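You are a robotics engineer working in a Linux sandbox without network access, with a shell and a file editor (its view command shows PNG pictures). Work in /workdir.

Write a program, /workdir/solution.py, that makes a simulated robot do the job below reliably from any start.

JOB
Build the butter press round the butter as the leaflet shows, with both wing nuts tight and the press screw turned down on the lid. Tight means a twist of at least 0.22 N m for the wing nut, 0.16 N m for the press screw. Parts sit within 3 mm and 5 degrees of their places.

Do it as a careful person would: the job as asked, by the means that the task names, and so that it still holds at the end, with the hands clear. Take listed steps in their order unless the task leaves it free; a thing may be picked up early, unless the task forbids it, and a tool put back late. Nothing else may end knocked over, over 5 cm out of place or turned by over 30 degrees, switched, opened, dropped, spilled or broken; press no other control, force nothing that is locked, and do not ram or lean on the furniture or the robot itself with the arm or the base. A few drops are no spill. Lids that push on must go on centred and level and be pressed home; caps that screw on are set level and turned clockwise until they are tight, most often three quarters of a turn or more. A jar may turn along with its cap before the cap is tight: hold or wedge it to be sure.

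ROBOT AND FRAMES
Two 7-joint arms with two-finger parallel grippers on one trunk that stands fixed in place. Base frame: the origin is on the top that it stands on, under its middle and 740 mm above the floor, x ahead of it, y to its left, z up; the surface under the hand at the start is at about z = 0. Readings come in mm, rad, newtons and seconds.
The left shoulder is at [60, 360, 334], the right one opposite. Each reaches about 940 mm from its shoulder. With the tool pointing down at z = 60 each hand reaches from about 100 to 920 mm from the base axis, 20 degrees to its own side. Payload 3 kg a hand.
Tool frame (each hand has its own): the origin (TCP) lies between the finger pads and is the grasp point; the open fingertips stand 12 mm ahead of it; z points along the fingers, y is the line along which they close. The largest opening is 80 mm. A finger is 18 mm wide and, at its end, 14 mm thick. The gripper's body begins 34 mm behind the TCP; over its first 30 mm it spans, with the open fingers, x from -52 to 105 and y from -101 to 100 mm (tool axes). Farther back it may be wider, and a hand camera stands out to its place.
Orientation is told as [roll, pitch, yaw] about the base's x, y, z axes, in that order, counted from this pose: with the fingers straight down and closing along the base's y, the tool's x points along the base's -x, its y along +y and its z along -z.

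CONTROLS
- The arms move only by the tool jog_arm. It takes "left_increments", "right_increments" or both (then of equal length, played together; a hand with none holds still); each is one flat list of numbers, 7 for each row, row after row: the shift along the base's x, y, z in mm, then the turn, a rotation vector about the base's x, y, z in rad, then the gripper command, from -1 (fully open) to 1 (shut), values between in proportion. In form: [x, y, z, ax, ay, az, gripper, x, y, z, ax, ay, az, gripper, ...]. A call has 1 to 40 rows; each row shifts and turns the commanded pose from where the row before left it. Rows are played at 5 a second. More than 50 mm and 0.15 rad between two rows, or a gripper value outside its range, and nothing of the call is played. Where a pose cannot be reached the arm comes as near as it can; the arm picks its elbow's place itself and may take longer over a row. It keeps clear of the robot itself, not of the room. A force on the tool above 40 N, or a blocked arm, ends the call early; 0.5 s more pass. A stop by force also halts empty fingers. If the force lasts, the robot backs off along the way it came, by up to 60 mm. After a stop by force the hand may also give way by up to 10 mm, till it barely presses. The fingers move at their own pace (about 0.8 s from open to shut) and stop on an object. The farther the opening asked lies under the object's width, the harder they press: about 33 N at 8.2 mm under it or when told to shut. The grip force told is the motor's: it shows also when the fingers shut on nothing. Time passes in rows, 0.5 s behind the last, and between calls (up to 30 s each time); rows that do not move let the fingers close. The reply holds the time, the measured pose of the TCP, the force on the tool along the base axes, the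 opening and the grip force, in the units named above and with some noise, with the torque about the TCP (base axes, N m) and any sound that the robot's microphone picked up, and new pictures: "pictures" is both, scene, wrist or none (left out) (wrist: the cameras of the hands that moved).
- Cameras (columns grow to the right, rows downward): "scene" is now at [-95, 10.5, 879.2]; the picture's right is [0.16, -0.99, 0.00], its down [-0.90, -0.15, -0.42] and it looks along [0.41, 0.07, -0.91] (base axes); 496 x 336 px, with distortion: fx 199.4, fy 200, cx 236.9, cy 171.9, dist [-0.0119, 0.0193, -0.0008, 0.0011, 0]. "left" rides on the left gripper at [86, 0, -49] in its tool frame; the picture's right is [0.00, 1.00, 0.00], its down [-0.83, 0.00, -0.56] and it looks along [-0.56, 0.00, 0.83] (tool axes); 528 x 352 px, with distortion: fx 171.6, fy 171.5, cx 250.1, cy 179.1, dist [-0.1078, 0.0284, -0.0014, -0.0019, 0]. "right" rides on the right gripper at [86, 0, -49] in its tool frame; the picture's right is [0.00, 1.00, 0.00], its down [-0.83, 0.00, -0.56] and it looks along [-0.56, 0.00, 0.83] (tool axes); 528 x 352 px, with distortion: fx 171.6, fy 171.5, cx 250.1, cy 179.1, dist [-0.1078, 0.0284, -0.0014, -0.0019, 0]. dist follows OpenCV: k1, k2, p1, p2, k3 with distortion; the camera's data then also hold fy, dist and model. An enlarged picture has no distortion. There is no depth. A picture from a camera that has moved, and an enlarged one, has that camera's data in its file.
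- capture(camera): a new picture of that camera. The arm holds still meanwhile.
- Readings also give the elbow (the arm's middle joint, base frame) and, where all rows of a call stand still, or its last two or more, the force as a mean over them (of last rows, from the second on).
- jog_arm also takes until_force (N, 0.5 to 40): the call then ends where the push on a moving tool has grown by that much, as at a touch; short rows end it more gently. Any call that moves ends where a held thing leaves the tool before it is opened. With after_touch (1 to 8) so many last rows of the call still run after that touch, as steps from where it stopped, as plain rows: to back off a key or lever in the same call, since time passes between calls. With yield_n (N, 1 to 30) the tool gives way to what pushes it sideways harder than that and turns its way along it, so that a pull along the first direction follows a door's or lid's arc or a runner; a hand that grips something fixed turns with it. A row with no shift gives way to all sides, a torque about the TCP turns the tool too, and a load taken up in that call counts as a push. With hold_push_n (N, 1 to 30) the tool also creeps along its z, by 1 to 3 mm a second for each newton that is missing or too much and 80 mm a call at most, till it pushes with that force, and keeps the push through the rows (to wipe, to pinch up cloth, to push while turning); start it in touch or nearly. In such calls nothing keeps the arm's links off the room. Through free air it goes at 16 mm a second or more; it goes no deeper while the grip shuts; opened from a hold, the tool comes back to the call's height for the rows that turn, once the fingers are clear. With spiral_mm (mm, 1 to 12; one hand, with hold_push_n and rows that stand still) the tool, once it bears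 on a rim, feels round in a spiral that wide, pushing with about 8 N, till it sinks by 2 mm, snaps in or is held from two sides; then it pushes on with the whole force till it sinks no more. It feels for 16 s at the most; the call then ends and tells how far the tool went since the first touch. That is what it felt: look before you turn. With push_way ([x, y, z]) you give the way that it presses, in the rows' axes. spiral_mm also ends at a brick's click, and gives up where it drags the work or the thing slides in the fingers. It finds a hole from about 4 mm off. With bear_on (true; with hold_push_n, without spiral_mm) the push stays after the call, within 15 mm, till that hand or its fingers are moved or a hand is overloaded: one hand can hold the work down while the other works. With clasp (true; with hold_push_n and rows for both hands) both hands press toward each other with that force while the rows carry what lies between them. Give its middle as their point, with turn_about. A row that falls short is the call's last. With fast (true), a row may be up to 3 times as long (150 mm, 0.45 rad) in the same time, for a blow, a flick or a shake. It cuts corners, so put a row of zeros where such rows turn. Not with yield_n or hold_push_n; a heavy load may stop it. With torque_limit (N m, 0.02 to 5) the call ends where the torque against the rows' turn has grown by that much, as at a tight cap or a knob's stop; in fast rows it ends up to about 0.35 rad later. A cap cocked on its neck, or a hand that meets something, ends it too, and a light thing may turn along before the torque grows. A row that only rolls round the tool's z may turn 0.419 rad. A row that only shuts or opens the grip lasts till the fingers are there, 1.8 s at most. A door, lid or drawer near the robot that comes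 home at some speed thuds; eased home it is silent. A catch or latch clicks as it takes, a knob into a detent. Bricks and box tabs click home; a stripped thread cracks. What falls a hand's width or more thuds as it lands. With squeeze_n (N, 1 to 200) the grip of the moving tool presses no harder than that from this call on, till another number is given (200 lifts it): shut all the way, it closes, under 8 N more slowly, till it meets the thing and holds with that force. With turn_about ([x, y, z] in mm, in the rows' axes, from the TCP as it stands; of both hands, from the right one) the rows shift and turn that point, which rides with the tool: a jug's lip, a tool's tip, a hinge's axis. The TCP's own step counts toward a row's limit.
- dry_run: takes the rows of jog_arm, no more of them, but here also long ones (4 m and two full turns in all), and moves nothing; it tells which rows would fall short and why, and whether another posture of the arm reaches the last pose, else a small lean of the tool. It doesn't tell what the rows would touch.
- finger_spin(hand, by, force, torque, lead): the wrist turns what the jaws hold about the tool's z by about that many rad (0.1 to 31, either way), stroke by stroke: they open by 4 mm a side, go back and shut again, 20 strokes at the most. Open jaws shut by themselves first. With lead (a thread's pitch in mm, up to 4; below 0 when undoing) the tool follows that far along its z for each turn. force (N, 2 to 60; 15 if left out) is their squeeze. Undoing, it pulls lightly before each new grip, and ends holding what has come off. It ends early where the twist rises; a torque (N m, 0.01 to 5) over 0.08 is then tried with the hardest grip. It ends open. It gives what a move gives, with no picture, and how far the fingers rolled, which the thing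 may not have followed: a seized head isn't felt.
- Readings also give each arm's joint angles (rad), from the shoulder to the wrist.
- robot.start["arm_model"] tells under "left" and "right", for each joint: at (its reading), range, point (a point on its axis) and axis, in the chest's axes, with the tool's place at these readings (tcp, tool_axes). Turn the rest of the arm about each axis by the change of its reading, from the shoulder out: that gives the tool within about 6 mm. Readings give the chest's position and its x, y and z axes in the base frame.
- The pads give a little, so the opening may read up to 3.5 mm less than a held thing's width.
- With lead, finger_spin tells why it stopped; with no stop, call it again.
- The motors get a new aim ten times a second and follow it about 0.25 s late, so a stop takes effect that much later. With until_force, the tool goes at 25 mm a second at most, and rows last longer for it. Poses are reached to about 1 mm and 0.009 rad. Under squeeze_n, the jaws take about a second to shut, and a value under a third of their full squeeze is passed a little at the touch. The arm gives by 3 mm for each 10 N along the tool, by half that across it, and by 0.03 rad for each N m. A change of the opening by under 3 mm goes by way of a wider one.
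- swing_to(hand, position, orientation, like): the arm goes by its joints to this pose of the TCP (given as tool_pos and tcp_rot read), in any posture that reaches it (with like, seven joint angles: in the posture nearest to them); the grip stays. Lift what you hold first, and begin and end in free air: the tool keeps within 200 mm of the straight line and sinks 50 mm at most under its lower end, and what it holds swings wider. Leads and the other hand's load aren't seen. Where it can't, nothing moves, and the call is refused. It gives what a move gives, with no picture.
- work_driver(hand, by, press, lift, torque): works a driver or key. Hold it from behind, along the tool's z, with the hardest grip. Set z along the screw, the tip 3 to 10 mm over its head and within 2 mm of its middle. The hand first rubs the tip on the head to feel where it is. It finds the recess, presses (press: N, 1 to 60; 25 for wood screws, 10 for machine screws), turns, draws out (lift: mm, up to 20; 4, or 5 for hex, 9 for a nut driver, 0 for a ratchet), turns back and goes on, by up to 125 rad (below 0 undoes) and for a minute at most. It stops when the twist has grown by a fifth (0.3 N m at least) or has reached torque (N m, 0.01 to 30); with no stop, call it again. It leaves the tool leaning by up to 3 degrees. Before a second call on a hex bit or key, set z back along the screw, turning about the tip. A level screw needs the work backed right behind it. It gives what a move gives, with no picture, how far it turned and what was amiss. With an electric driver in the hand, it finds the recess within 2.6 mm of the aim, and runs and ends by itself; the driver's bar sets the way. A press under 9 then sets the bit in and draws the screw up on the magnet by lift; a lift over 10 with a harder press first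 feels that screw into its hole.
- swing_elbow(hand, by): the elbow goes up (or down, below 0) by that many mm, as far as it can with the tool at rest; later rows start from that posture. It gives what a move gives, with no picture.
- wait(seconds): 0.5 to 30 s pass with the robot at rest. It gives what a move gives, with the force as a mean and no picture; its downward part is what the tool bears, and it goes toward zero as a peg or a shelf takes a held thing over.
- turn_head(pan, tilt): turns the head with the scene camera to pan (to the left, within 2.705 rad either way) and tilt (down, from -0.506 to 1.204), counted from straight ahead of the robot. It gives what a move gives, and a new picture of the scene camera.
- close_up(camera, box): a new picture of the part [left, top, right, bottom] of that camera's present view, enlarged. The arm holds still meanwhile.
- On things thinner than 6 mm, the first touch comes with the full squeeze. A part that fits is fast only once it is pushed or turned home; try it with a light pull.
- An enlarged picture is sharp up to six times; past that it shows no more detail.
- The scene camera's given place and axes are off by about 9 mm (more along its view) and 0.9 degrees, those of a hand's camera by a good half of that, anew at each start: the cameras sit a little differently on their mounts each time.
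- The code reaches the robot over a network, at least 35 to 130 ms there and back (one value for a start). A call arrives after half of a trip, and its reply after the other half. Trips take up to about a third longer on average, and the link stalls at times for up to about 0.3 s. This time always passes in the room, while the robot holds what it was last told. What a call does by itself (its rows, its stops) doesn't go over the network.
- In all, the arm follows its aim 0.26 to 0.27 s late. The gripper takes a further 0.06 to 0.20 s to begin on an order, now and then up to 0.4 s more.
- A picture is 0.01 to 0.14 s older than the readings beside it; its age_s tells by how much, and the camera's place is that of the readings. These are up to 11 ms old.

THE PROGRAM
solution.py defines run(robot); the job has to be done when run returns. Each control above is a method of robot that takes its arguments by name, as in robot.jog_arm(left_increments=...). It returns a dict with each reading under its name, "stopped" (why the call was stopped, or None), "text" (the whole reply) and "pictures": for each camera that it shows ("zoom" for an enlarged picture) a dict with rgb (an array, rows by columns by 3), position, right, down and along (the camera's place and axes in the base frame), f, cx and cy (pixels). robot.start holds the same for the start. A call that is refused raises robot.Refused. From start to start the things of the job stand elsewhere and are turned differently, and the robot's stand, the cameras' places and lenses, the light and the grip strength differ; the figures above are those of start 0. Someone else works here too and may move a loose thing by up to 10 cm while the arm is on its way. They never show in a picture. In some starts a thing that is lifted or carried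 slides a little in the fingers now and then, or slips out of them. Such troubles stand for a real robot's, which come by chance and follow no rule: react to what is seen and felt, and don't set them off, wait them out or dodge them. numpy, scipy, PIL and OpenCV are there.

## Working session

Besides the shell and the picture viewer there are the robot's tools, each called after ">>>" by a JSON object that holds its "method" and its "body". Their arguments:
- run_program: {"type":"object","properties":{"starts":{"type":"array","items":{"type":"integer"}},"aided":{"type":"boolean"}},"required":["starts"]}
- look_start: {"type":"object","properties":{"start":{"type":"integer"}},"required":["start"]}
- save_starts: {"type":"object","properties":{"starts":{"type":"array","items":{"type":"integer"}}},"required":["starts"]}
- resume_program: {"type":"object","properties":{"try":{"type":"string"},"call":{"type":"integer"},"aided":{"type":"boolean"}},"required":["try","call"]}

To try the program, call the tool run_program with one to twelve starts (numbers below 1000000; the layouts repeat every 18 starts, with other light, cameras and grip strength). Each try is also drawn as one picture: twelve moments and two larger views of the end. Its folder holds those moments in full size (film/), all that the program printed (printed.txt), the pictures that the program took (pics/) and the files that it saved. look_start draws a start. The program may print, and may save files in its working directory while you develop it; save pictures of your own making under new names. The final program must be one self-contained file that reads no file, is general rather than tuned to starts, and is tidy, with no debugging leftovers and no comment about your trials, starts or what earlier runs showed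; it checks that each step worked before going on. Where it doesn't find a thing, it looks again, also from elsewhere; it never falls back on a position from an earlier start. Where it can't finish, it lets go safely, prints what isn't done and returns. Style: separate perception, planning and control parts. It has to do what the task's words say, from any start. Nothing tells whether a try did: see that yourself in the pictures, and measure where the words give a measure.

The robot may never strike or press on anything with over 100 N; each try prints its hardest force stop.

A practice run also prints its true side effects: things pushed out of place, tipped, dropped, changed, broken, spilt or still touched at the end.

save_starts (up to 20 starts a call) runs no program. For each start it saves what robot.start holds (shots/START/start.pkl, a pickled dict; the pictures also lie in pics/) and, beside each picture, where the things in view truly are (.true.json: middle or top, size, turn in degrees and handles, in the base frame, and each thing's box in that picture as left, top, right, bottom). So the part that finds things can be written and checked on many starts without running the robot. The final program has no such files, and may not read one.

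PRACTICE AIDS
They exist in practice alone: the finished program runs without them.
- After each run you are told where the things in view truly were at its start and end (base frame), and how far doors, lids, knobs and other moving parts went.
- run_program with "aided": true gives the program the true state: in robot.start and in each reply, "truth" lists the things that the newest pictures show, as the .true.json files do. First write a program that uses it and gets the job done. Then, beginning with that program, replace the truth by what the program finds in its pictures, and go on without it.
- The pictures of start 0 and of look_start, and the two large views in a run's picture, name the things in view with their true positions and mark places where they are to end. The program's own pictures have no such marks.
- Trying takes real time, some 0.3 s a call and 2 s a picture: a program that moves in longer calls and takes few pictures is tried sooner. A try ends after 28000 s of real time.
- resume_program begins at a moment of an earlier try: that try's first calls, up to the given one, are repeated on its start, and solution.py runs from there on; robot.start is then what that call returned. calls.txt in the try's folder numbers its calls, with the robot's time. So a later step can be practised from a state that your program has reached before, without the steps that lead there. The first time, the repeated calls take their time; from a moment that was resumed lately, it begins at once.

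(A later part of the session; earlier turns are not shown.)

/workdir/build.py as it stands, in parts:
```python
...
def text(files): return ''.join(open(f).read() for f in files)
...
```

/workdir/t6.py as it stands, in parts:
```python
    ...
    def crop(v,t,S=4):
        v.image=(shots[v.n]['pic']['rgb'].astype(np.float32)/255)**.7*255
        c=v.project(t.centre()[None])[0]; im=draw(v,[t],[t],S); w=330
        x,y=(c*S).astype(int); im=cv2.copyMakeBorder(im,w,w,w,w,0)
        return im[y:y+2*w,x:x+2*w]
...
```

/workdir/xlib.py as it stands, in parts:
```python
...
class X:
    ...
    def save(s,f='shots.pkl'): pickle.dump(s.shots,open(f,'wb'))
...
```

>>> {"method": "run_program", "body": {"starts": [361,362,363,364,365,366,367,368,369,370,371,374]}}

```text
start 361: the program ran to its end; ended at 1265 s after 661 calls; force stops 0; side effects: none; picture: runs/056_start361/film.png
truly, at the start (base frame, mm): press board middle [292.0, 46.0, 79.0], turned -82.0 degrees; pattern plate middle [327.0, 257.0, 9.0], turned -110.0 degrees; butter block middle [295.0, 459.0, 24.0], turned -84.0 degrees; long mould side middle [419.0, 395.0, 45.0], turned -95.0 degrees; short mould end middle [444.0, -122.0, 40.0], turned -80.0 degrees; brass clamp middle [280.0, -141.0, 18.0], turned -92.0 degrees; long mould side middle [471.0, 391.0, 45.0], turned -95.0 degrees; short mould end middle [454.0, -181.0, 40.0], turned -80.0 degrees; brass clamp middle [234.0, -178.0, 18.0], turned -98.0 degrees; pressing lid middle [346.0, -229.0, 17.0], turned -85.0 degrees; crossbar middle [496.0, 72.0, 11.0], turned -90.0 degrees; wing nut middle [148.0, -194.0, 11.0], turned -110.0 degrees; wing nut middle [366.0, -328.0, 11.0], turned -74.0 degrees; press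 screw middle [464.0, -239.0, 44.0], turned -80.0 degrees; grooved block middle [445.0, 393.0, 9.0], turned -95.0 degrees; holding block middle [454.0, -181.0, 12.0], turned -80.0 degrees
truly, at the end (base frame, mm): press board middle [293.0, 46.0, 79.0], turned -82.0 degrees; pattern plate middle [292.0, 47.0, 31.0], turned -82.0 degrees; long mould side middle [259.0, 42.0, 55.0], turned -82.0 degrees; short mould end middle [301.0, -10.0, 60.0], turned -82.0 degrees; brass clamp middle [284.0, 115.0, 82.0], turned 98.0 degrees; long mould side middle [327.0, 51.0, 55.0], turned 98.0 degrees; short mould end middle [286.0, 103.0, 60.0], turned -83.0 degrees; brass clamp middle [303.0, -24.0, 82.0], turned -83.0 degrees; pressing lid middle [294.0, 45.0, 97.0], turned -82.0 degrees; crossbar middle [294.0, 46.0, 137.0], turned -82.0 degrees; wing nut middle [278.0, 153.0, 157.0], turned -111.0 degrees; wing nut middle [307.0, -61.0, 157.0], turned -63.0 degrees; press screw middle [294.0, 46.0, 150.0], turned -80.0 degrees
Trouble: the side is not seen in its place.
Trouble: the crossbar is not where it was.
The press is built, and the nuts and the screw are tight.

start 362: the program ran to its end; ended at 1127 s after 599 calls; force stops 0; side effects: none; picture: runs/056_start362/film.png
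truly, at the start (base frame, mm): press board middle [278.0, 52.0, 79.0], turned -89.0 degrees; pattern plate middle [269.0, 290.0, 9.0], turned -98.0 degrees; butter block middle [241.0, 462.0, 24.0], turned -66.0 degrees; long mould side middle [414.0, 376.0, 45.0], turned -99.0 degrees; short mould end middle [470.0, -197.0, 40.0], turned -65.0 degrees; brass clamp middle [345.0, -125.0, 18.0], turned -82.0 degrees; long mould side middle [466.0, 369.0, 45.0], turned -99.0 degrees; short mould end middle [495.0, -252.0, 40.0], turned -65.0 degrees; brass clamp middle [185.0, -158.0, 18.0], turned -64.0 degrees; pressing lid middle [353.0, -243.0, 17.0], turned -97.0 degrees; crossbar middle [432.0, 101.0, 11.0], turned -68.0 degrees; wing nut middle [186.0, -235.0, 11.0], turned -86.0 degrees; wing nut middle [328.0, -360.0, 11.0], turned -83.0 degrees; press screw middle [519.0, -305.0, 44.0], turned -65.0 degrees; leaflet middle [638.0, 70.0, 133.0], turned -90.0 degrees; grooved block middle [440.0, 372.0, 9.0], turned -99.0 degrees
truly, at the end (base frame, mm): press board middle [277.0, 52.0, 79.0], turned -89.0 degrees; long mould side middle [242.0, 51.0, 55.0], turned -90.0 degrees; short mould end middle [277.0, -5.0, 60.0], turned -90.0 degrees; brass clamp middle [276.0, 122.0, 82.0], turned -89.0 degrees; long mould side middle [311.0, 52.0, 55.0], turned 91.0 degrees; short mould end middle [276.0, 108.0, 60.0], turned 90.0 degrees; brass clamp middle [278.0, -19.0, 82.0], turned -89.0 degrees; pressing lid middle [276.0, 51.0, 97.0], turned -90.0 degrees; crossbar middle [276.0, 51.0, 137.0], turned -89.0 degrees; wing nut middle [278.0, -56.0, 157.0], turned -67.0 degrees; wing nut middle [275.0, 160.0, 157.0], turned -76.0 degrees; press screw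 middle [276.0, 51.0, 150.0], turned -39.0 degrees
Trouble: the hand met something on its way.
The press is built, and the nuts and the screw are tight.

start 363: the program ran to its end; ended at 1037 s after 537 calls; force stops 0; side effects: none; picture: runs/056_start363/film.png
truly, at the start (base frame, mm): press board middle [322.0, 84.0, 79.0], turned -92.0 degrees; pattern plate middle [196.0, 185.0, 9.0], turned -91.0 degrees; butter block middle [276.0, 466.0, 24.0], turned -86.0 degrees; long mould side middle [417.0, 386.0, 45.0], turned -111.0 degrees; short mould end middle [450.0, -156.0, 40.0], turned -92.0 degrees; brass clamp middle [179.0, -101.0, 18.0], turned -78.0 degrees; long mould side middle [465.0, 367.0, 45.0], turned -111.0 degrees; short mould end middle [448.0, -216.0, 40.0], turned -92.0 degrees; brass clamp middle [188.0, -186.0, 18.0], turned -55.0 degrees; pressing lid middle [329.0, -291.0, 17.0], turned -104.0 degrees; crossbar middle [493.0, 60.0, 11.0], turned -91.0 degrees; wing nut middle [196.0, -260.0, 11.0], turned -119.0 degrees; wing nut middle [249.0, -316.0, 11.0], turned -79.0 degrees; press screw middle [447.0, -274.0, 44.0], turned -92.0 degrees; leaflet middle [629.0, 13.0, 133.0], turned -89.0 degrees; grooved block middle [441.0, 376.0, 9.0], turned -111.0 degrees
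truly, at the end (base frame, mm): press board middle [322.0, 82.0, 79.0], turned -93.0 degrees; long mould side middle [287.0, 83.0, 55.0], turned -93.0 degrees; short mould end middle [324.0, 138.0, 60.0], turned -93.0 degrees; brass clamp middle [324.0, 151.0, 82.0], turned -93.0 degrees; long mould side middle [356.0, 80.0, 55.0], turned 88.0 degrees; short mould end middle [319.0, 25.0, 60.0], turned -93.0 degrees; brass clamp middle [318.0, 12.0, 82.0], turned -93.0 degrees; pressing lid middle [321.0, 82.0, 97.0], turned -92.0 degrees; crossbar middle [321.0, 81.0, 137.0], turned -92.0 degrees; wing nut middle [317.0, -26.0, 157.0], turned -70.0 degrees; wing nut middle [326.0, 190.0, 157.0], turned -70.0 degrees; press screw middle [321.0, 81.0, 150.0], turned -85.0 degrees
The press is built, and the nuts and the screw are tight.

start 364: the program ran to its end; ended at 1246 s after 644 calls; force stops 0; side effects: none; picture: runs/056_start364/film.png
truly, at the start (base frame, mm): press board middle [317.0, 53.0, 79.0], turned -104.0 degrees; pattern plate middle [203.0, 275.0, 9.0], turned -60.0 degrees; butter block middle [276.0, 444.0, 24.0], turned -110.0 degrees; long mould side middle [429.0, 356.0, 45.0], turned -107.0 degrees; short mould end middle [480.0, -132.0, 40.0], turned -91.0 degrees; brass clamp middle [359.0, -124.0, 18.0], turned -102.0 degrees; long mould side middle [479.0, 342.0, 45.0], turned -107.0 degrees; short mould end middle [479.0, -192.0, 40.0], turned -91.0 degrees; brass clamp middle [209.0, -150.0, 18.0], turned -75.0 degrees; pressing lid middle [332.0, -251.0, 17.0], turned -92.0 degrees; crossbar middle [469.0, 56.0, 11.0], turned -82.0 degrees; wing nut middle [229.0, -249.0, 11.0], turned -112.0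 degrees; wing nut middle [181.0, -220.0, 11.0], turned -116.0 degrees; press screw middle [479.0, -250.0, 44.0], turned -91.0 degrees; holding block middle [479.0, -192.0, 12.0], turned -91.0 degrees; leaflet middle [638.0, 70.0, 133.0], turned -90.0 degrees
truly, at the end (base frame, mm): press board middle [316.0, 52.0, 79.0], turned -105.0 degrees; butter block middle [316.0, 52.0, 60.0], turned -105.0 degrees; long mould side middle [283.0, 60.0, 55.0], turned -105.0 degrees; short mould end middle [302.0, -4.0, 60.0], turned -105.0 degrees; brass clamp middle [333.0, 119.0, 82.0], turned -105.0 degrees; long mould side middle [349.0, 42.0, 55.0], turned 75.0 degrees; short mould end middle [330.0, 106.0, 60.0], turned 75.0 degrees; brass clamp middle [299.0, -17.0, 82.0], turned -105.0 degrees; pressing lid middle [316.0, 50.0, 97.0], turned -105.0 degrees; crossbar middle [315.0, 52.0, 137.0], turned -104.0 degrees; wing nut middle [288.0, -53.0, 157.0], turned -87.0 degrees; wing nut middle [343.0, 156.0, 157.0], turned -90.0 degrees; press screw middle [315.0, 52.0, 150.0], turned -95.0 degrees
Trouble: the crossbar has shifted in the fingers.
The press is built, and the nuts and the screw are tight.

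start 365: the program ran to its end; ended at 1046 s after 570 calls; force stops 0; side effects: none; picture: runs/056_start365/film.png
truly, at the start (base frame, mm): press board middle [309.0, 50.0, 79.0], turned -75.0 degrees; pattern plate middle [319.0, 280.0, 9.0], turned -92.0 degrees; butter block middle [275.0, 438.0, 24.0], turned -127.0 degrees; long mould side middle [427.0, 372.0, 45.0], turned -79.0 degrees; short mould end middle [473.0, -170.0, 40.0], turned -99.0 degrees; brass clamp middle [259.0, -121.0, 18.0], turned -84.0 degrees; long mould side middle [478.0, 382.0, 45.0], turned -79.0 degrees; short mould end middle [463.0, -229.0, 40.0], turned -99.0 degrees; brass clamp middle [290.0, -185.0, 18.0], turned -95.0 degrees; pressing lid middle [325.0, -303.0, 17.0], turned -76.0 degrees; crossbar middle [462.0, 98.0, 11.0], turned -83.0 degrees; wing nut middle [201.0, -203.0, 11.0], turned -86.0 degrees; wing nut middle [216.0, -336.0, 11.0], turned -104.0 degrees; press screw middle [454.0, -286.0, 44.0], turned -99.0 degrees; leaflet middle [632.0, 65.0, 133.0], turned -90.0 degrees; holding block middle [463.0, -229.0, 12.0], turned -99.0 degrees
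truly, at the end (base frame, mm): press board middle [309.0, 49.0, 79.0], turned -75.0 degrees; pattern plate middle [309.0, 50.0, 31.0], turned -75.0 degrees; butter block middle [309.0, 49.0, 60.0], turned 105.0 degrees; long mould side middle [343.0, 58.0, 55.0], turned 105.0 degrees; short mould end middle [294.0, 103.0, 60.0], turned -75.0 degrees; brass clamp middle [291.0, 117.0, 82.0], turned -75.0 degrees; long mould side middle [276.0, 40.0, 55.0], turned -75.0 degrees; short mould end middle [324.0, -6.0, 60.0], turned -75.0 degrees; brass clamp middle [327.0, -19.0, 82.0], turned -75.0 degrees; pressing lid middle [310.0, 49.0, 97.0], turned -75.0 degrees; crossbar middle [310.0, 50.0, 137.0], turned -75.0 degrees; wing nut middle [337.0, -55.0, 157.0], turned -103.0 degrees; wing nut middle [282.0, 153.0, 157.0], turned -56.0 degrees; press screw middle [310.0, 50.0, 150.0], turned -118.0 degrees
Trouble: the crossbar is not where it was.
The press is built, and the nuts and the screw are tight.

start 366: the program ran to its end; ended at 1487 s after 788 calls; force stops 0; side effects: none; picture: runs/056_start366/film.png
truly, at the start (base frame, mm): press board middle [309.0, 47.0, 79.0], turned -103.0 degrees; pattern plate middle [275.0, 315.0, 9.0], turned -112.0 degrees; butter block middle [280.0, 465.0, 24.0], turned -99.0 degrees; long mould side middle [404.0, 392.0, 45.0], turned -96.0 degrees; short mould end middle [449.0, -144.0, 40.0], turned -95.0 degrees; brass clamp middle [273.0, -125.0, 18.0], turned -95.0 degrees; long mould side middle [456.0, 387.0, 45.0], turned -96.0 degrees; short mould end middle [444.0, -204.0, 40.0], turned -95.0 degrees; brass clamp middle [250.0, -164.0, 18.0], turned -90.0 degrees; pressing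 lid middle [343.0, -242.0, 17.0], turned -84.0 degrees; crossbar middle [462.0, 57.0, 11.0], turned -95.0 degrees; wing nut middle [140.0, -168.0, 11.0], turned -127.0 degrees; wing nut middle [390.0, -337.0, 11.0], turned -93.0 degrees; press screw middle [439.0, -262.0, 44.0], turned -95.0 degrees; leaflet middle [622.0, -7.0, 133.0], turned -87.0 degrees; holding block middle [444.0, -204.0, 12.0], turned -95.0 degrees
truly, at the end (base frame, mm): press board middle [310.0, 47.0, 79.0], turned -102.0 degrees; long mould side middle [276.0, 55.0, 55.0], turned -103.0 degrees; short mould end middle [322.0, 102.0, 60.0], turned -103.0 degrees; brass clamp middle [326.0, 116.0, 82.0], turned 76.0 degrees; long mould side middle [344.0, 40.0, 55.0], turned 77.0 degrees; short mould end middle [297.0, -8.0, 60.0], turned -102.0 degrees; brass clamp middle [295.0, -22.0, 82.0], turned -103.0 degrees; pressing lid middle [310.0, 46.0, 97.0], turned -102.0 degrees; crossbar middle [310.0, 47.0, 137.0], turned -102.0 degrees; wing nut middle [333.0, 152.0, 157.0], turned -99.0 degrees; wing nut middle [287.0, -59.0, 157.0], turned -81.0 degrees; press screw middle [310.0, 47.0, 150.0], turned -95.0 degrees
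Trouble: the part slipped out of the fingers.
Trouble: the clamp has shifted in the fingers.
Trouble: the part slipped out of the fingers.
The press is built, and the nuts and the screw are tight.

start 367: the program ran to its end; ended at 1450 s after 729 calls; force stops 1, the hardest at 40 N; side effects: none; picture: runs/056_start367/film.png
truly, at the start (base frame, mm): press board middle [338.0, 33.0, 79.0], turned -90.0 degrees; pattern plate middle [157.0, 219.0, 9.0], turned -125.0 degrees; butter block middle [230.0, 475.0, 24.0], turned -98.0 degrees; long mould side middle [421.0, 366.0, 45.0], turned -64.0 degrees; short mould end middle [473.0, -176.0, 40.0], turned -107.0 degrees; brass clamp middle [170.0, -48.0, 18.0], turned -61.0 degrees; long mould side middle [468.0, 389.0, 45.0], turned -64.0 degrees; short mould end middle [455.0, -233.0, 40.0], turned -107.0 degrees; brass clamp middle [223.0, -140.0, 18.0], turned -93.0 degrees; pressing lid middle [332.0, -206.0, 17.0], turned -101.0 degrees; crossbar middle [475.0, 35.0, 11.0], turned -94.0 degrees; wing nut middle [145.0, -147.0, 11.0], turned -95.0 degrees; wing nut middle [245.0, -358.0, 11.0], turned -73.0 degrees; press screw middle [438.0, -288.0, 44.0], turned -107.0 degrees; holding block middle [455.0, -233.0, 12.0], turned -107.0 degrees; grooved block middle [444.0, 377.0, 9.0], turned -64.0 degrees
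truly, at the end (base frame, mm): press board middle [338.0, 33.0, 79.0], turned -91.0 degrees; long mould side middle [372.0, 33.0, 55.0], turned 89.0 degrees; short mould end middle [338.0, 90.0, 60.0], turned -91.0 degrees; brass clamp middle [337.0, -37.0, 82.0], turned -90.0 degrees; long mould side middle [303.0, 34.0, 55.0], turned -91.0 degrees; short mould end middle [337.0, -24.0, 60.0], turned -91.0 degrees; brass clamp middle [338.0, 102.0, 82.0], turned -90.0 degrees; pressing lid middle [338.0, 33.0, 97.0], turned -91.0 degrees; crossbar middle [338.0, 33.0, 137.0], turned -90.0 degrees; wing nut middle [336.0, -75.0, 157.0], turned -71.0 degrees; wing nut middle [339.0, 141.0, 157.0], turned -69.0 degrees; press screw middle [338.0, 33.0, 150.0], turned -85.0 degrees
Trouble: the press is not where it was.
Trouble: the press is not where it was.
Trouble: the fingers met something beside the crossbar.
The press is built, and the nuts and the screw are tight.

start 368: the program ran to its end; ended at 1587 s after 799 calls; force stops 3, the hardest at 40 N; side effects: none; picture: runs/056_start368/film.png
truly, at the start (base frame, mm): press board middle [328.0, 73.0, 79.0], turned -94.0 degrees; pattern plate middle [160.0, 188.0, 9.0], turned -97.0 degrees; butter block middle [320.0, 437.0, 24.0], turned -69.0 degrees; long mould side middle [437.0, 345.0, 45.0], turned -86.0 degrees; short mould end middle [453.0, -178.0, 40.0], turned -87.0 degrees; brass clamp middle [191.0, -117.0, 18.0], turned -70.0 degrees; long mould side middle [489.0, 349.0, 45.0], turned -86.0 degrees; short mould end middle [457.0, -237.0, 40.0], turned -87.0 degrees; brass clamp middle [330.0, -115.0, 18.0], turned -101.0 degrees; pressing lid middle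 [334.0, -201.0, 17.0], turned -93.0 degrees; crossbar middle [476.0, -2.0, 11.0], turned -77.0 degrees; wing nut middle [144.0, -248.0, 11.0], turned -66.0 degrees; wing nut middle [244.0, -320.0, 11.0], turned -121.0 degrees; press screw middle [460.0, -295.0, 44.0], turned -87.0 degrees; leaflet middle [638.0, 70.0, 133.0], turned -90.0 degrees; holding block middle [457.0, -237.0, 12.0], turned -87.0 degrees
truly, at the end (base frame, mm): press board middle [329.0, 73.0, 79.0], turned -94.0 degrees; long mould side middle [363.0, 71.0, 55.0], turned 86.0 degrees; short mould end middle [333.0, 129.0, 60.0], turned -94.0 degrees; brass clamp middle [334.0, 144.0, 82.0], turned -94.0 degrees; long mould side middle [294.0, 76.0, 55.0], turned -94.0 degrees; short mould end middle [325.0, 17.0, 60.0], turned -94.0 degrees; brass clamp middle [324.0, 4.0, 82.0], turned -94.0 degrees; pressing lid middle [329.0, 74.0, 97.0], turned -94.0 degrees; crossbar middle [328.0, 72.0, 137.0], turned -94.0 degrees; wing nut middle [321.0, -35.0, 157.0], turned -75.0 degrees; wing nut middle [336.0, 181.0, 157.0], turned -124.0 degrees; press screw middle [328.0, 72.0, 150.0], turned -144.0 degrees
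Trouble: the crossbar is not where it was.
Trouble: the part slipped out of the fingers.
Trouble: the part slipped out of the fingers.
The press is built, and the nuts and the screw are tight.

start 369: the program ran to its end; ended at 1546 s after 811 calls; force stops 0; side effects: none; picture: runs/056_start369/film.png
truly, at the start (base frame, mm): press board middle [328.0, 64.0, 79.0], turned -84.0 degrees; pattern plate middle [269.0, 327.0, 9.0], turned -116.0 degrees; butter block middle [255.0, 477.0, 24.0], turned -112.0 degrees; long mould side middle [435.0, 385.0, 45.0], turned -61.0 degrees; short mould end middle [463.0, -197.0, 40.0], turned -78.0 degrees; brass clamp middle [180.0, -98.0, 18.0], turned -88.0 degrees; long mould side middle [481.0, 410.0, 45.0], turned -61.0 degrees; short mould end middle [476.0, -255.0, 40.0], turned -78.0 degrees; brass clamp middle [341.0, -195.0, 18.0], turned -83.0 degrees; pressing lid middle [353.0, -286.0, 17.0], turned -91.0 degrees; crossbar middle [477.0, -3.0, 11.0], turned -98.0 degrees; wing nut middle [217.0, -234.0, 11.0], turned -103.0 degrees; wing nut middle [276.0, -277.0, 11.0], turned -102.0 degrees; press screw middle [488.0, -312.0, 44.0], turned -78.0 degrees; grooved block middle [458.0, 398.0, 9.0], turned -61.0 degrees; leaflet middle [638.0, 70.0, 133.0], turned -90.0 degrees
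truly, at the end (base frame, mm): press board middle [329.0, 64.0, 79.0], turned -84.0 degrees; long mould side middle [363.0, 68.0, 55.0], turned 96.0 degrees; short mould end middle [335.0, 8.0, 60.0], turned -84.0 degrees; brass clamp middle [321.0, 135.0, 82.0], turned -85.0 degrees; long mould side middle [294.0, 61.0, 55.0], turned -84.0 degrees; short mould end middle [323.0, 121.0, 60.0], turned -84.0 degrees; brass clamp middle [336.0, -6.0, 82.0], turned -85.0 degrees; pressing lid middle [329.0, 65.0, 97.0], turned -84.0 degrees; crossbar middle [329.0, 63.0, 137.0], turned -85.0 degrees; wing nut middle [318.0, 172.0, 157.0], turned -68.0 degrees; wing nut middle [340.0, -43.0, 157.0], turned 115.0 degrees; press screw middle [329.0, 63.0, 150.0], turned -83.0 degrees
Trouble: the hand met something on its way.
Trouble: the fingers met something beside the crossbar.
Trouble: the end has shifted in the fingers.
Trouble: the part slipped out of the fingers.
The press is built, and the nuts and the screw are tight.

start 370: the program ran to its end; ended at 1197 s after 620 calls; force stops 0; side effects: none; picture: runs/056_start370/film.png
truly, at the start (base frame, mm): press board middle [315.0, 60.0, 79.0], turned -98.0 degrees; pattern plate middle [155.0, 179.0, 9.0], turned -78.0 degrees; butter block middle [289.0, 459.0, 24.0], turned -116.0 degrees; long mould side middle [425.0, 355.0, 45.0], turned -82.0 degrees; short mould end middle [461.0, -193.0, 40.0], turned -95.0 degrees; brass clamp middle [354.0, -124.0, 18.0], turned -109.0 degrees; long mould side middle [476.0, 362.0, 45.0], turned -82.0 degrees; short mould end middle [456.0, -253.0, 40.0], turned -95.0 degrees; brass clamp middle [224.0, -131.0, 18.0], turned -104.0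 degrees; pressing lid middle [336.0, -286.0, 17.0], turned -98.0 degrees; crossbar middle [473.0, 9.0, 11.0], turned -96.0 degrees; wing nut middle [187.0, -265.0, 11.0], turned -59.0 degrees; wing nut middle [234.0, -273.0, 11.0], turned -104.0 degrees; press screw middle [450.0, -310.0, 44.0], turned -95.0 degrees; grooved block middle [450.0, 358.0, 9.0], turned -82.0 degrees; leaflet middle [638.0, 70.0, 133.0], turned -90.0 degrees
truly, at the end (base frame, mm): press board middle [313.0, 60.0, 79.0], turned -99.0 degrees; butter block middle [316.0, 60.0, 60.0], turned 81.0 degrees; long mould side middle [347.0, 55.0, 55.0], turned 81.0 degrees; short mould end middle [305.0, 5.0, 60.0], turned -99.0 degrees; brass clamp middle [324.0, 130.0, 82.0], turned -100.0 degrees; long mould side middle [279.0, 66.0, 55.0], turned -99.0 degrees; short mould end middle [322.0, 116.0, 60.0], turned -99.0 degrees; brass clamp middle [302.0, -9.0, 82.0], turned -99.0 degrees; pressing lid middle [314.0, 60.0, 97.0], turned -99.0 degrees; crossbar middle [313.0, 59.0, 137.0], turned -99.0 degrees; wing nut middle [330.0, 167.0, 157.0], turned -81.0 degrees; wing nut middle [297.0, -46.0, 157.0], turned -79.0 degrees; press screw middle [313.0, 59.0, 150.0], turned -97.0 degrees
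Trouble: the clamp has shifted in the fingers.
The press is built, and the nuts and the screw are tight.

start 371: the program ran to its end; ended at 1137 s after 600 calls; force stops 0; side effects: none; picture: runs/056_start371/film.png
truly, at the start (base frame, mm): press board middle [312.0, 38.0, 79.0], turned -88.0 degrees; pattern plate middle [162.0, 231.0, 9.0], turned -111.0 degrees; butter block middle [245.0, 459.0, 24.0], turned -78.0 degrees; long mould side middle [427.0, 370.0, 45.0], turned -72.0 degrees; short mould end middle [461.0, -213.0, 40.0], turned -87.0 degrees; brass clamp middle [277.0, -131.0, 18.0], turned -90.0 degrees; long mould side middle [477.0, 386.0, 45.0], turned -72.0 degrees; short mould end middle [464.0, -273.0, 40.0], turned -87.0 degrees; brass clamp middle [312.0, -192.0, 18.0], turned -90.0 degrees; pressing lid middle [338.0, -288.0, 17.0], turned -93.0 degrees; crossbar middle [464.0, 110.0, 11.0], turned -92.0 degrees; wing nut middle [211.0, -275.0, 11.0], turned -102.0 degrees; wing nut middle [271.0, -340.0, 11.0], turned -86.0 degrees; press screw middle [467.0, -331.0, 44.0], turned -87.0 degrees; holding block middle [464.0, -273.0, 12.0], turned -87.0 degrees; leaflet middle [638.0, 70.0, 133.0], turned -90.0 degrees
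truly, at the end (base frame, mm): press board middle [312.0, 38.0, 79.0], turned -88.0 degrees; butter block middle [312.0, 38.0, 60.0], turned -88.0 degrees; long mould side middle [347.0, 39.0, 55.0], turned 92.0 degrees; short mould end middle [311.0, 94.0, 60.0], turned -88.0 degrees; brass clamp middle [309.0, 109.0, 82.0], turned -89.0 degrees; long mould side middle [278.0, 37.0, 55.0], turned -88.0 degrees; short mould end middle [314.0, -18.0, 60.0], turned -88.0 degrees; brass clamp middle [315.0, -32.0, 82.0], turned -89.0 degrees; pressing lid middle [312.0, 38.0, 97.0], turned -88.0 degrees; crossbar middle [311.0, 38.0, 137.0], turned -88.0 degrees; wing nut middle [308.0, 146.0, 157.0], turned 111.0 degrees; wing nut middle [315.0, -70.0, 157.0], turned -68.0 degrees; press screw middle [311.0, 38.0, 150.0], turned 144.0 degrees
The press is built, and the nuts and the screw are tight.

start 374: the program ran to its end; ended at 1140 s after 578 calls; force stops 0; side effects: none; picture: runs/056_start374/film.png
truly, at the start (base frame, mm): press board middle [301.0, 50.0, 79.0], turned -71.0 degrees; pattern plate middle [179.0, 279.0, 9.0], turned -115.0 degrees; butter block middle [258.0, 458.0, 24.0], turned -112.0 degrees; long mould side middle [401.0, 424.0, 45.0], turned -102.0 degrees; short mould end middle [463.0, -210.0, 40.0], turned -87.0 degrees; brass clamp middle [298.0, -132.0, 18.0], turned -99.0 degrees; long mould side middle [452.0, 413.0, 45.0], turned -102.0 degrees; short mould end middle [466.0, -270.0, 40.0], turned -87.0 degrees; brass clamp middle [256.0, -190.0, 18.0], turned -86.0 degrees; pressing lid middle [326.0, -280.0, 17.0], turned -90.0 degrees; crossbar middle [470.0, -11.0, 11.0], turned -87.0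 degrees; wing nut middle [196.0, -140.0, 11.0], turned -113.0 degrees; wing nut middle [167.0, -223.0, 11.0], turned -54.0 degrees; press screw middle [469.0, -328.0, 44.0], turned -87.0 degrees; leaflet middle [619.0, 70.0, 133.0], turned -87.0 degrees; holding block middle [466.0, -270.0, 12.0], turned -87.0 degrees
truly, at the end (base frame, mm): press board middle [300.0, 50.0, 79.0], turned -71.0 degrees; long mould side middle [267.0, 39.0, 55.0], turned -71.0 degrees; short mould end middle [318.0, -3.0, 60.0], turned -72.0 degrees; brass clamp middle [323.0, -17.0, 82.0], turned -72.0 degrees; long mould side middle [333.0, 61.0, 55.0], turned 108.0 degrees; short mould end middle [282.0, 104.0, 60.0], turned -71.0 degrees; brass clamp middle [278.0, 116.0, 82.0], turned -71.0 degrees; pressing lid middle [301.0, 50.0, 97.0], turned -71.0 degrees; crossbar middle [300.0, 50.0, 137.0], turned -71.0 degrees; wing nut middle [334.0, -52.0, 157.0], turned -96.0 degrees; wing nut middle [266.0, 153.0, 157.0], turned 174.0 degrees; press screw middle [300.0, 50.0, 150.0], turned 159.0 degrees
The press is built, and the nuts and the screw are tight.
```

```bash
cd /workdir && cmp solution.py tmp/final_C.py && cmp solution.py runs/056_start374/solution.py && echo same && cat > tmp/ends056.py <<'EOF'
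import numpy as np
D={361:"293 46 -82|plate 292 47 31 -82|side 259 42 55 -82|end 301 -10 60 -82|clamp 284 115 82 98|side 327 51 55 98|end 286 103 60 -83|clamp 303 -24 82 -83|lid 294 45 97 -82|bar 294 46 137 -82|nut 278 153 157 0|nut 307 -61 157 0|screw 294 46 150 0",
362:"277 52 -89|side 242 51 55 -90|end 277 -5 60 -90|clamp 276 122 82 -89|side 311 52 55 91|end 276 108 60 90|clamp 278 -19 82 -89|lid 276 51 97 -90|bar 276 51 137 -89|nut 278 -56 157 0|nut 275 160 157 0|screw 276 51 150 0",
363:"322 82 -93|side 287 83 55 -93|end 324 138 60 -93|clamp 324 151 82 -93|side 356 80 55 88|end 319 25 60 -93|clamp 318 12 82 -93|lid 321 82 97 -92|bar 321 81 137 -92|nut 317 -26 157 0|nut 326 190 157 0|screw 321 81 150 0",
364:"316 52 -105|butter 316 52 60 -105|side 283 60 55 -105|end 302 -4 60 -105|clamp 333 119 82 -105|side 349 42 55 75|end 330 106 60 75|clamp 299 -17 82 -105|lid 316 50 97 -105|bar 315 52 137 -104|nut 288 -53 157 0|nut 343 156 157 0|screw 315 52 150 0",
365:"309 49 -75|plate 309 50 31 -75|butter 309 49 60 105|side 343 58 55 105|end 294 103 60 -75|clamp 291 117 82 -75|side 276 40 55 -75|end 324 -6 60 -75|clamp 327 -19 82 -75|lid 310 49 97 -75|bar 310 50 137 -75|nut 337 -55 157 0|nut 282 153 157 0|screw 310 50 150 0",
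366:"310 47 -102|side 276 55 55 -103|end 322 102 60 -103|clamp 326 116 82 76|side 344 40 55 77|end 297 -8 60 -102|clamp 295 -22 82 -103|lid 310 46 97 -102|bar 310 47 137 -102|nut 333 152 157 0|nut 287 -59 157 0|screw 310 47 150 0",
367:"338 33 -91|side 372 33 55 89|end 338 90 60 -91|clamp 337 -37 82 -90|side 303 34 55 -91|end 337 -24 60 -91|clamp 338 102 82 -90|lid 338 33 97 -91|bar 338 33 137 -90|nut 336 -75 157 0|nut 339 141 157 0|screw 338 33 150 0",
368:"329 73 -94|side 363 71 55 86|end 333 129 60 -94|clamp 334 144 82 -94|side 294 76 55 -94|end 325 17 60 -94|clamp 324 4 82 -94|lid 329 74 97 -94|bar 328 72 137 -94|nut 321 -35 157 0|nut 336 181 157 0|screw 328 72 150 0",
369:"329 64 -84|side 363 68 55 96|end 335 8 60 -84|clamp 321 135 82 -85|side 294 61 55 -84|end 323 121 60 -84|clamp 336 -6 82 -85|lid 329 65 97 -84|bar 329 63 137 -85|nut 318 172 157 0|nut 340 -43 157 0|screw 329 63 150 0",
370:"313 60 -99|butter 316 60 60 81|side 347 55 55 81|end 305 5 60 -99|clamp 324 130 82 -100|side 279 66 55 -99|end 322 116 60 -99|clamp 302 -9 82 -99|lid 314 60 97 -99|bar 313 59 137 -99|nut 330 167 157 0|nut 297 -46 157 0|screw 313 59 150 0",
371:"312 38 -88|butter 312 38 60 -88|side 347 39 55 92|end 311 94 60 -88|clamp 309 109 82 -89|side 278 37 55 -88|end 314 -18 60 -88|clamp 315 -32 82 -89|lid 312 38 97 -88|bar 311 38 137 -88|nut 308 146 157 0|nut 315 -70 157 0|screw 311 38 150 0",
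374:"300 50 -71|side 267 39 55 -71|end 318 -3 60 -72|clamp 323 -17 82 -72|side 333 61 55 108|end 282 104 60 -71|clamp 278 116 82 -71|lid 301 50 97 -71|bar 300 50 137 -71|nut 334 -52 157 0|nut 266 153 157 0|screw 300 50 150 0"}
EOF
sed -n '/^S=dict/,$p' tmp/ends054.py >> tmp/ends056.py && ./py tmp/ends056.py && ./py - <<'EOF'
from PIL import Image, ImageDraw
W=Image.new('RGB',(1280,699))
for i,s in enumerate([*range(361,372),374]):
    im=Image.open(f'/workdir/runs/056_start{s}/film.png').convert('RGB').crop((960,400,1280,600)).crop((60,20,280,180)).resize((320,233),Image.LANCZOS)
    ImageDraw.Draw(im).text((4,4),str(s),fill='yellow'); W.paste(im,(i%4*320,i//4*233))
W.save('/workdir/tmp/ends056.png')
EOF
```

```text
same
361 (1.4, 'plate') deg 1.0
362 (1.4, 'screw') deg 1.0
363 (2.2, 'clamp') deg 1.0
364 (2.0, 'lid') deg 1.0
365 (1.4, 'screw') deg 0
366 (1.3, 'end') deg 2.0
367 (1.9, 'clamp') deg 1.0
368 (1.4, 'screw') deg 0
369 (1.1, 'clamp') deg 1.0
370 (3.0, 'butter') deg 1.0
371 (1.1, 'end') deg 1.0
374 (1.5, 'nut') deg 1.0
```

View /workdir/tmp/ends056.png

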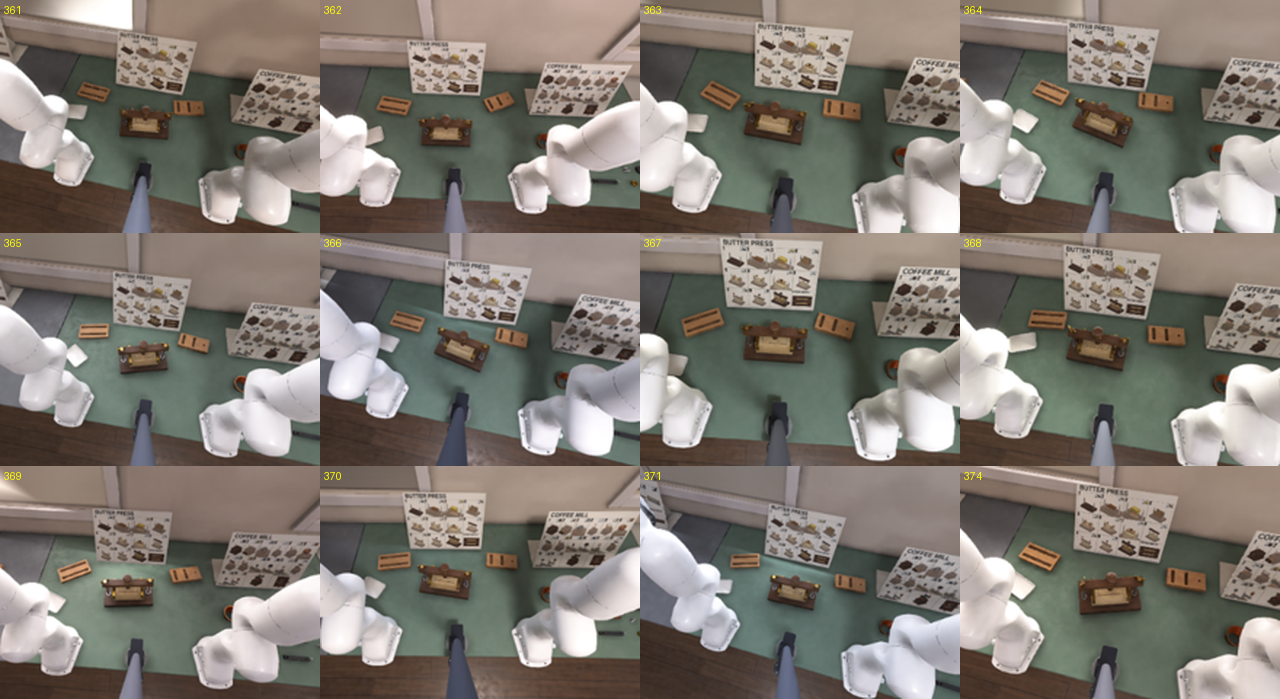

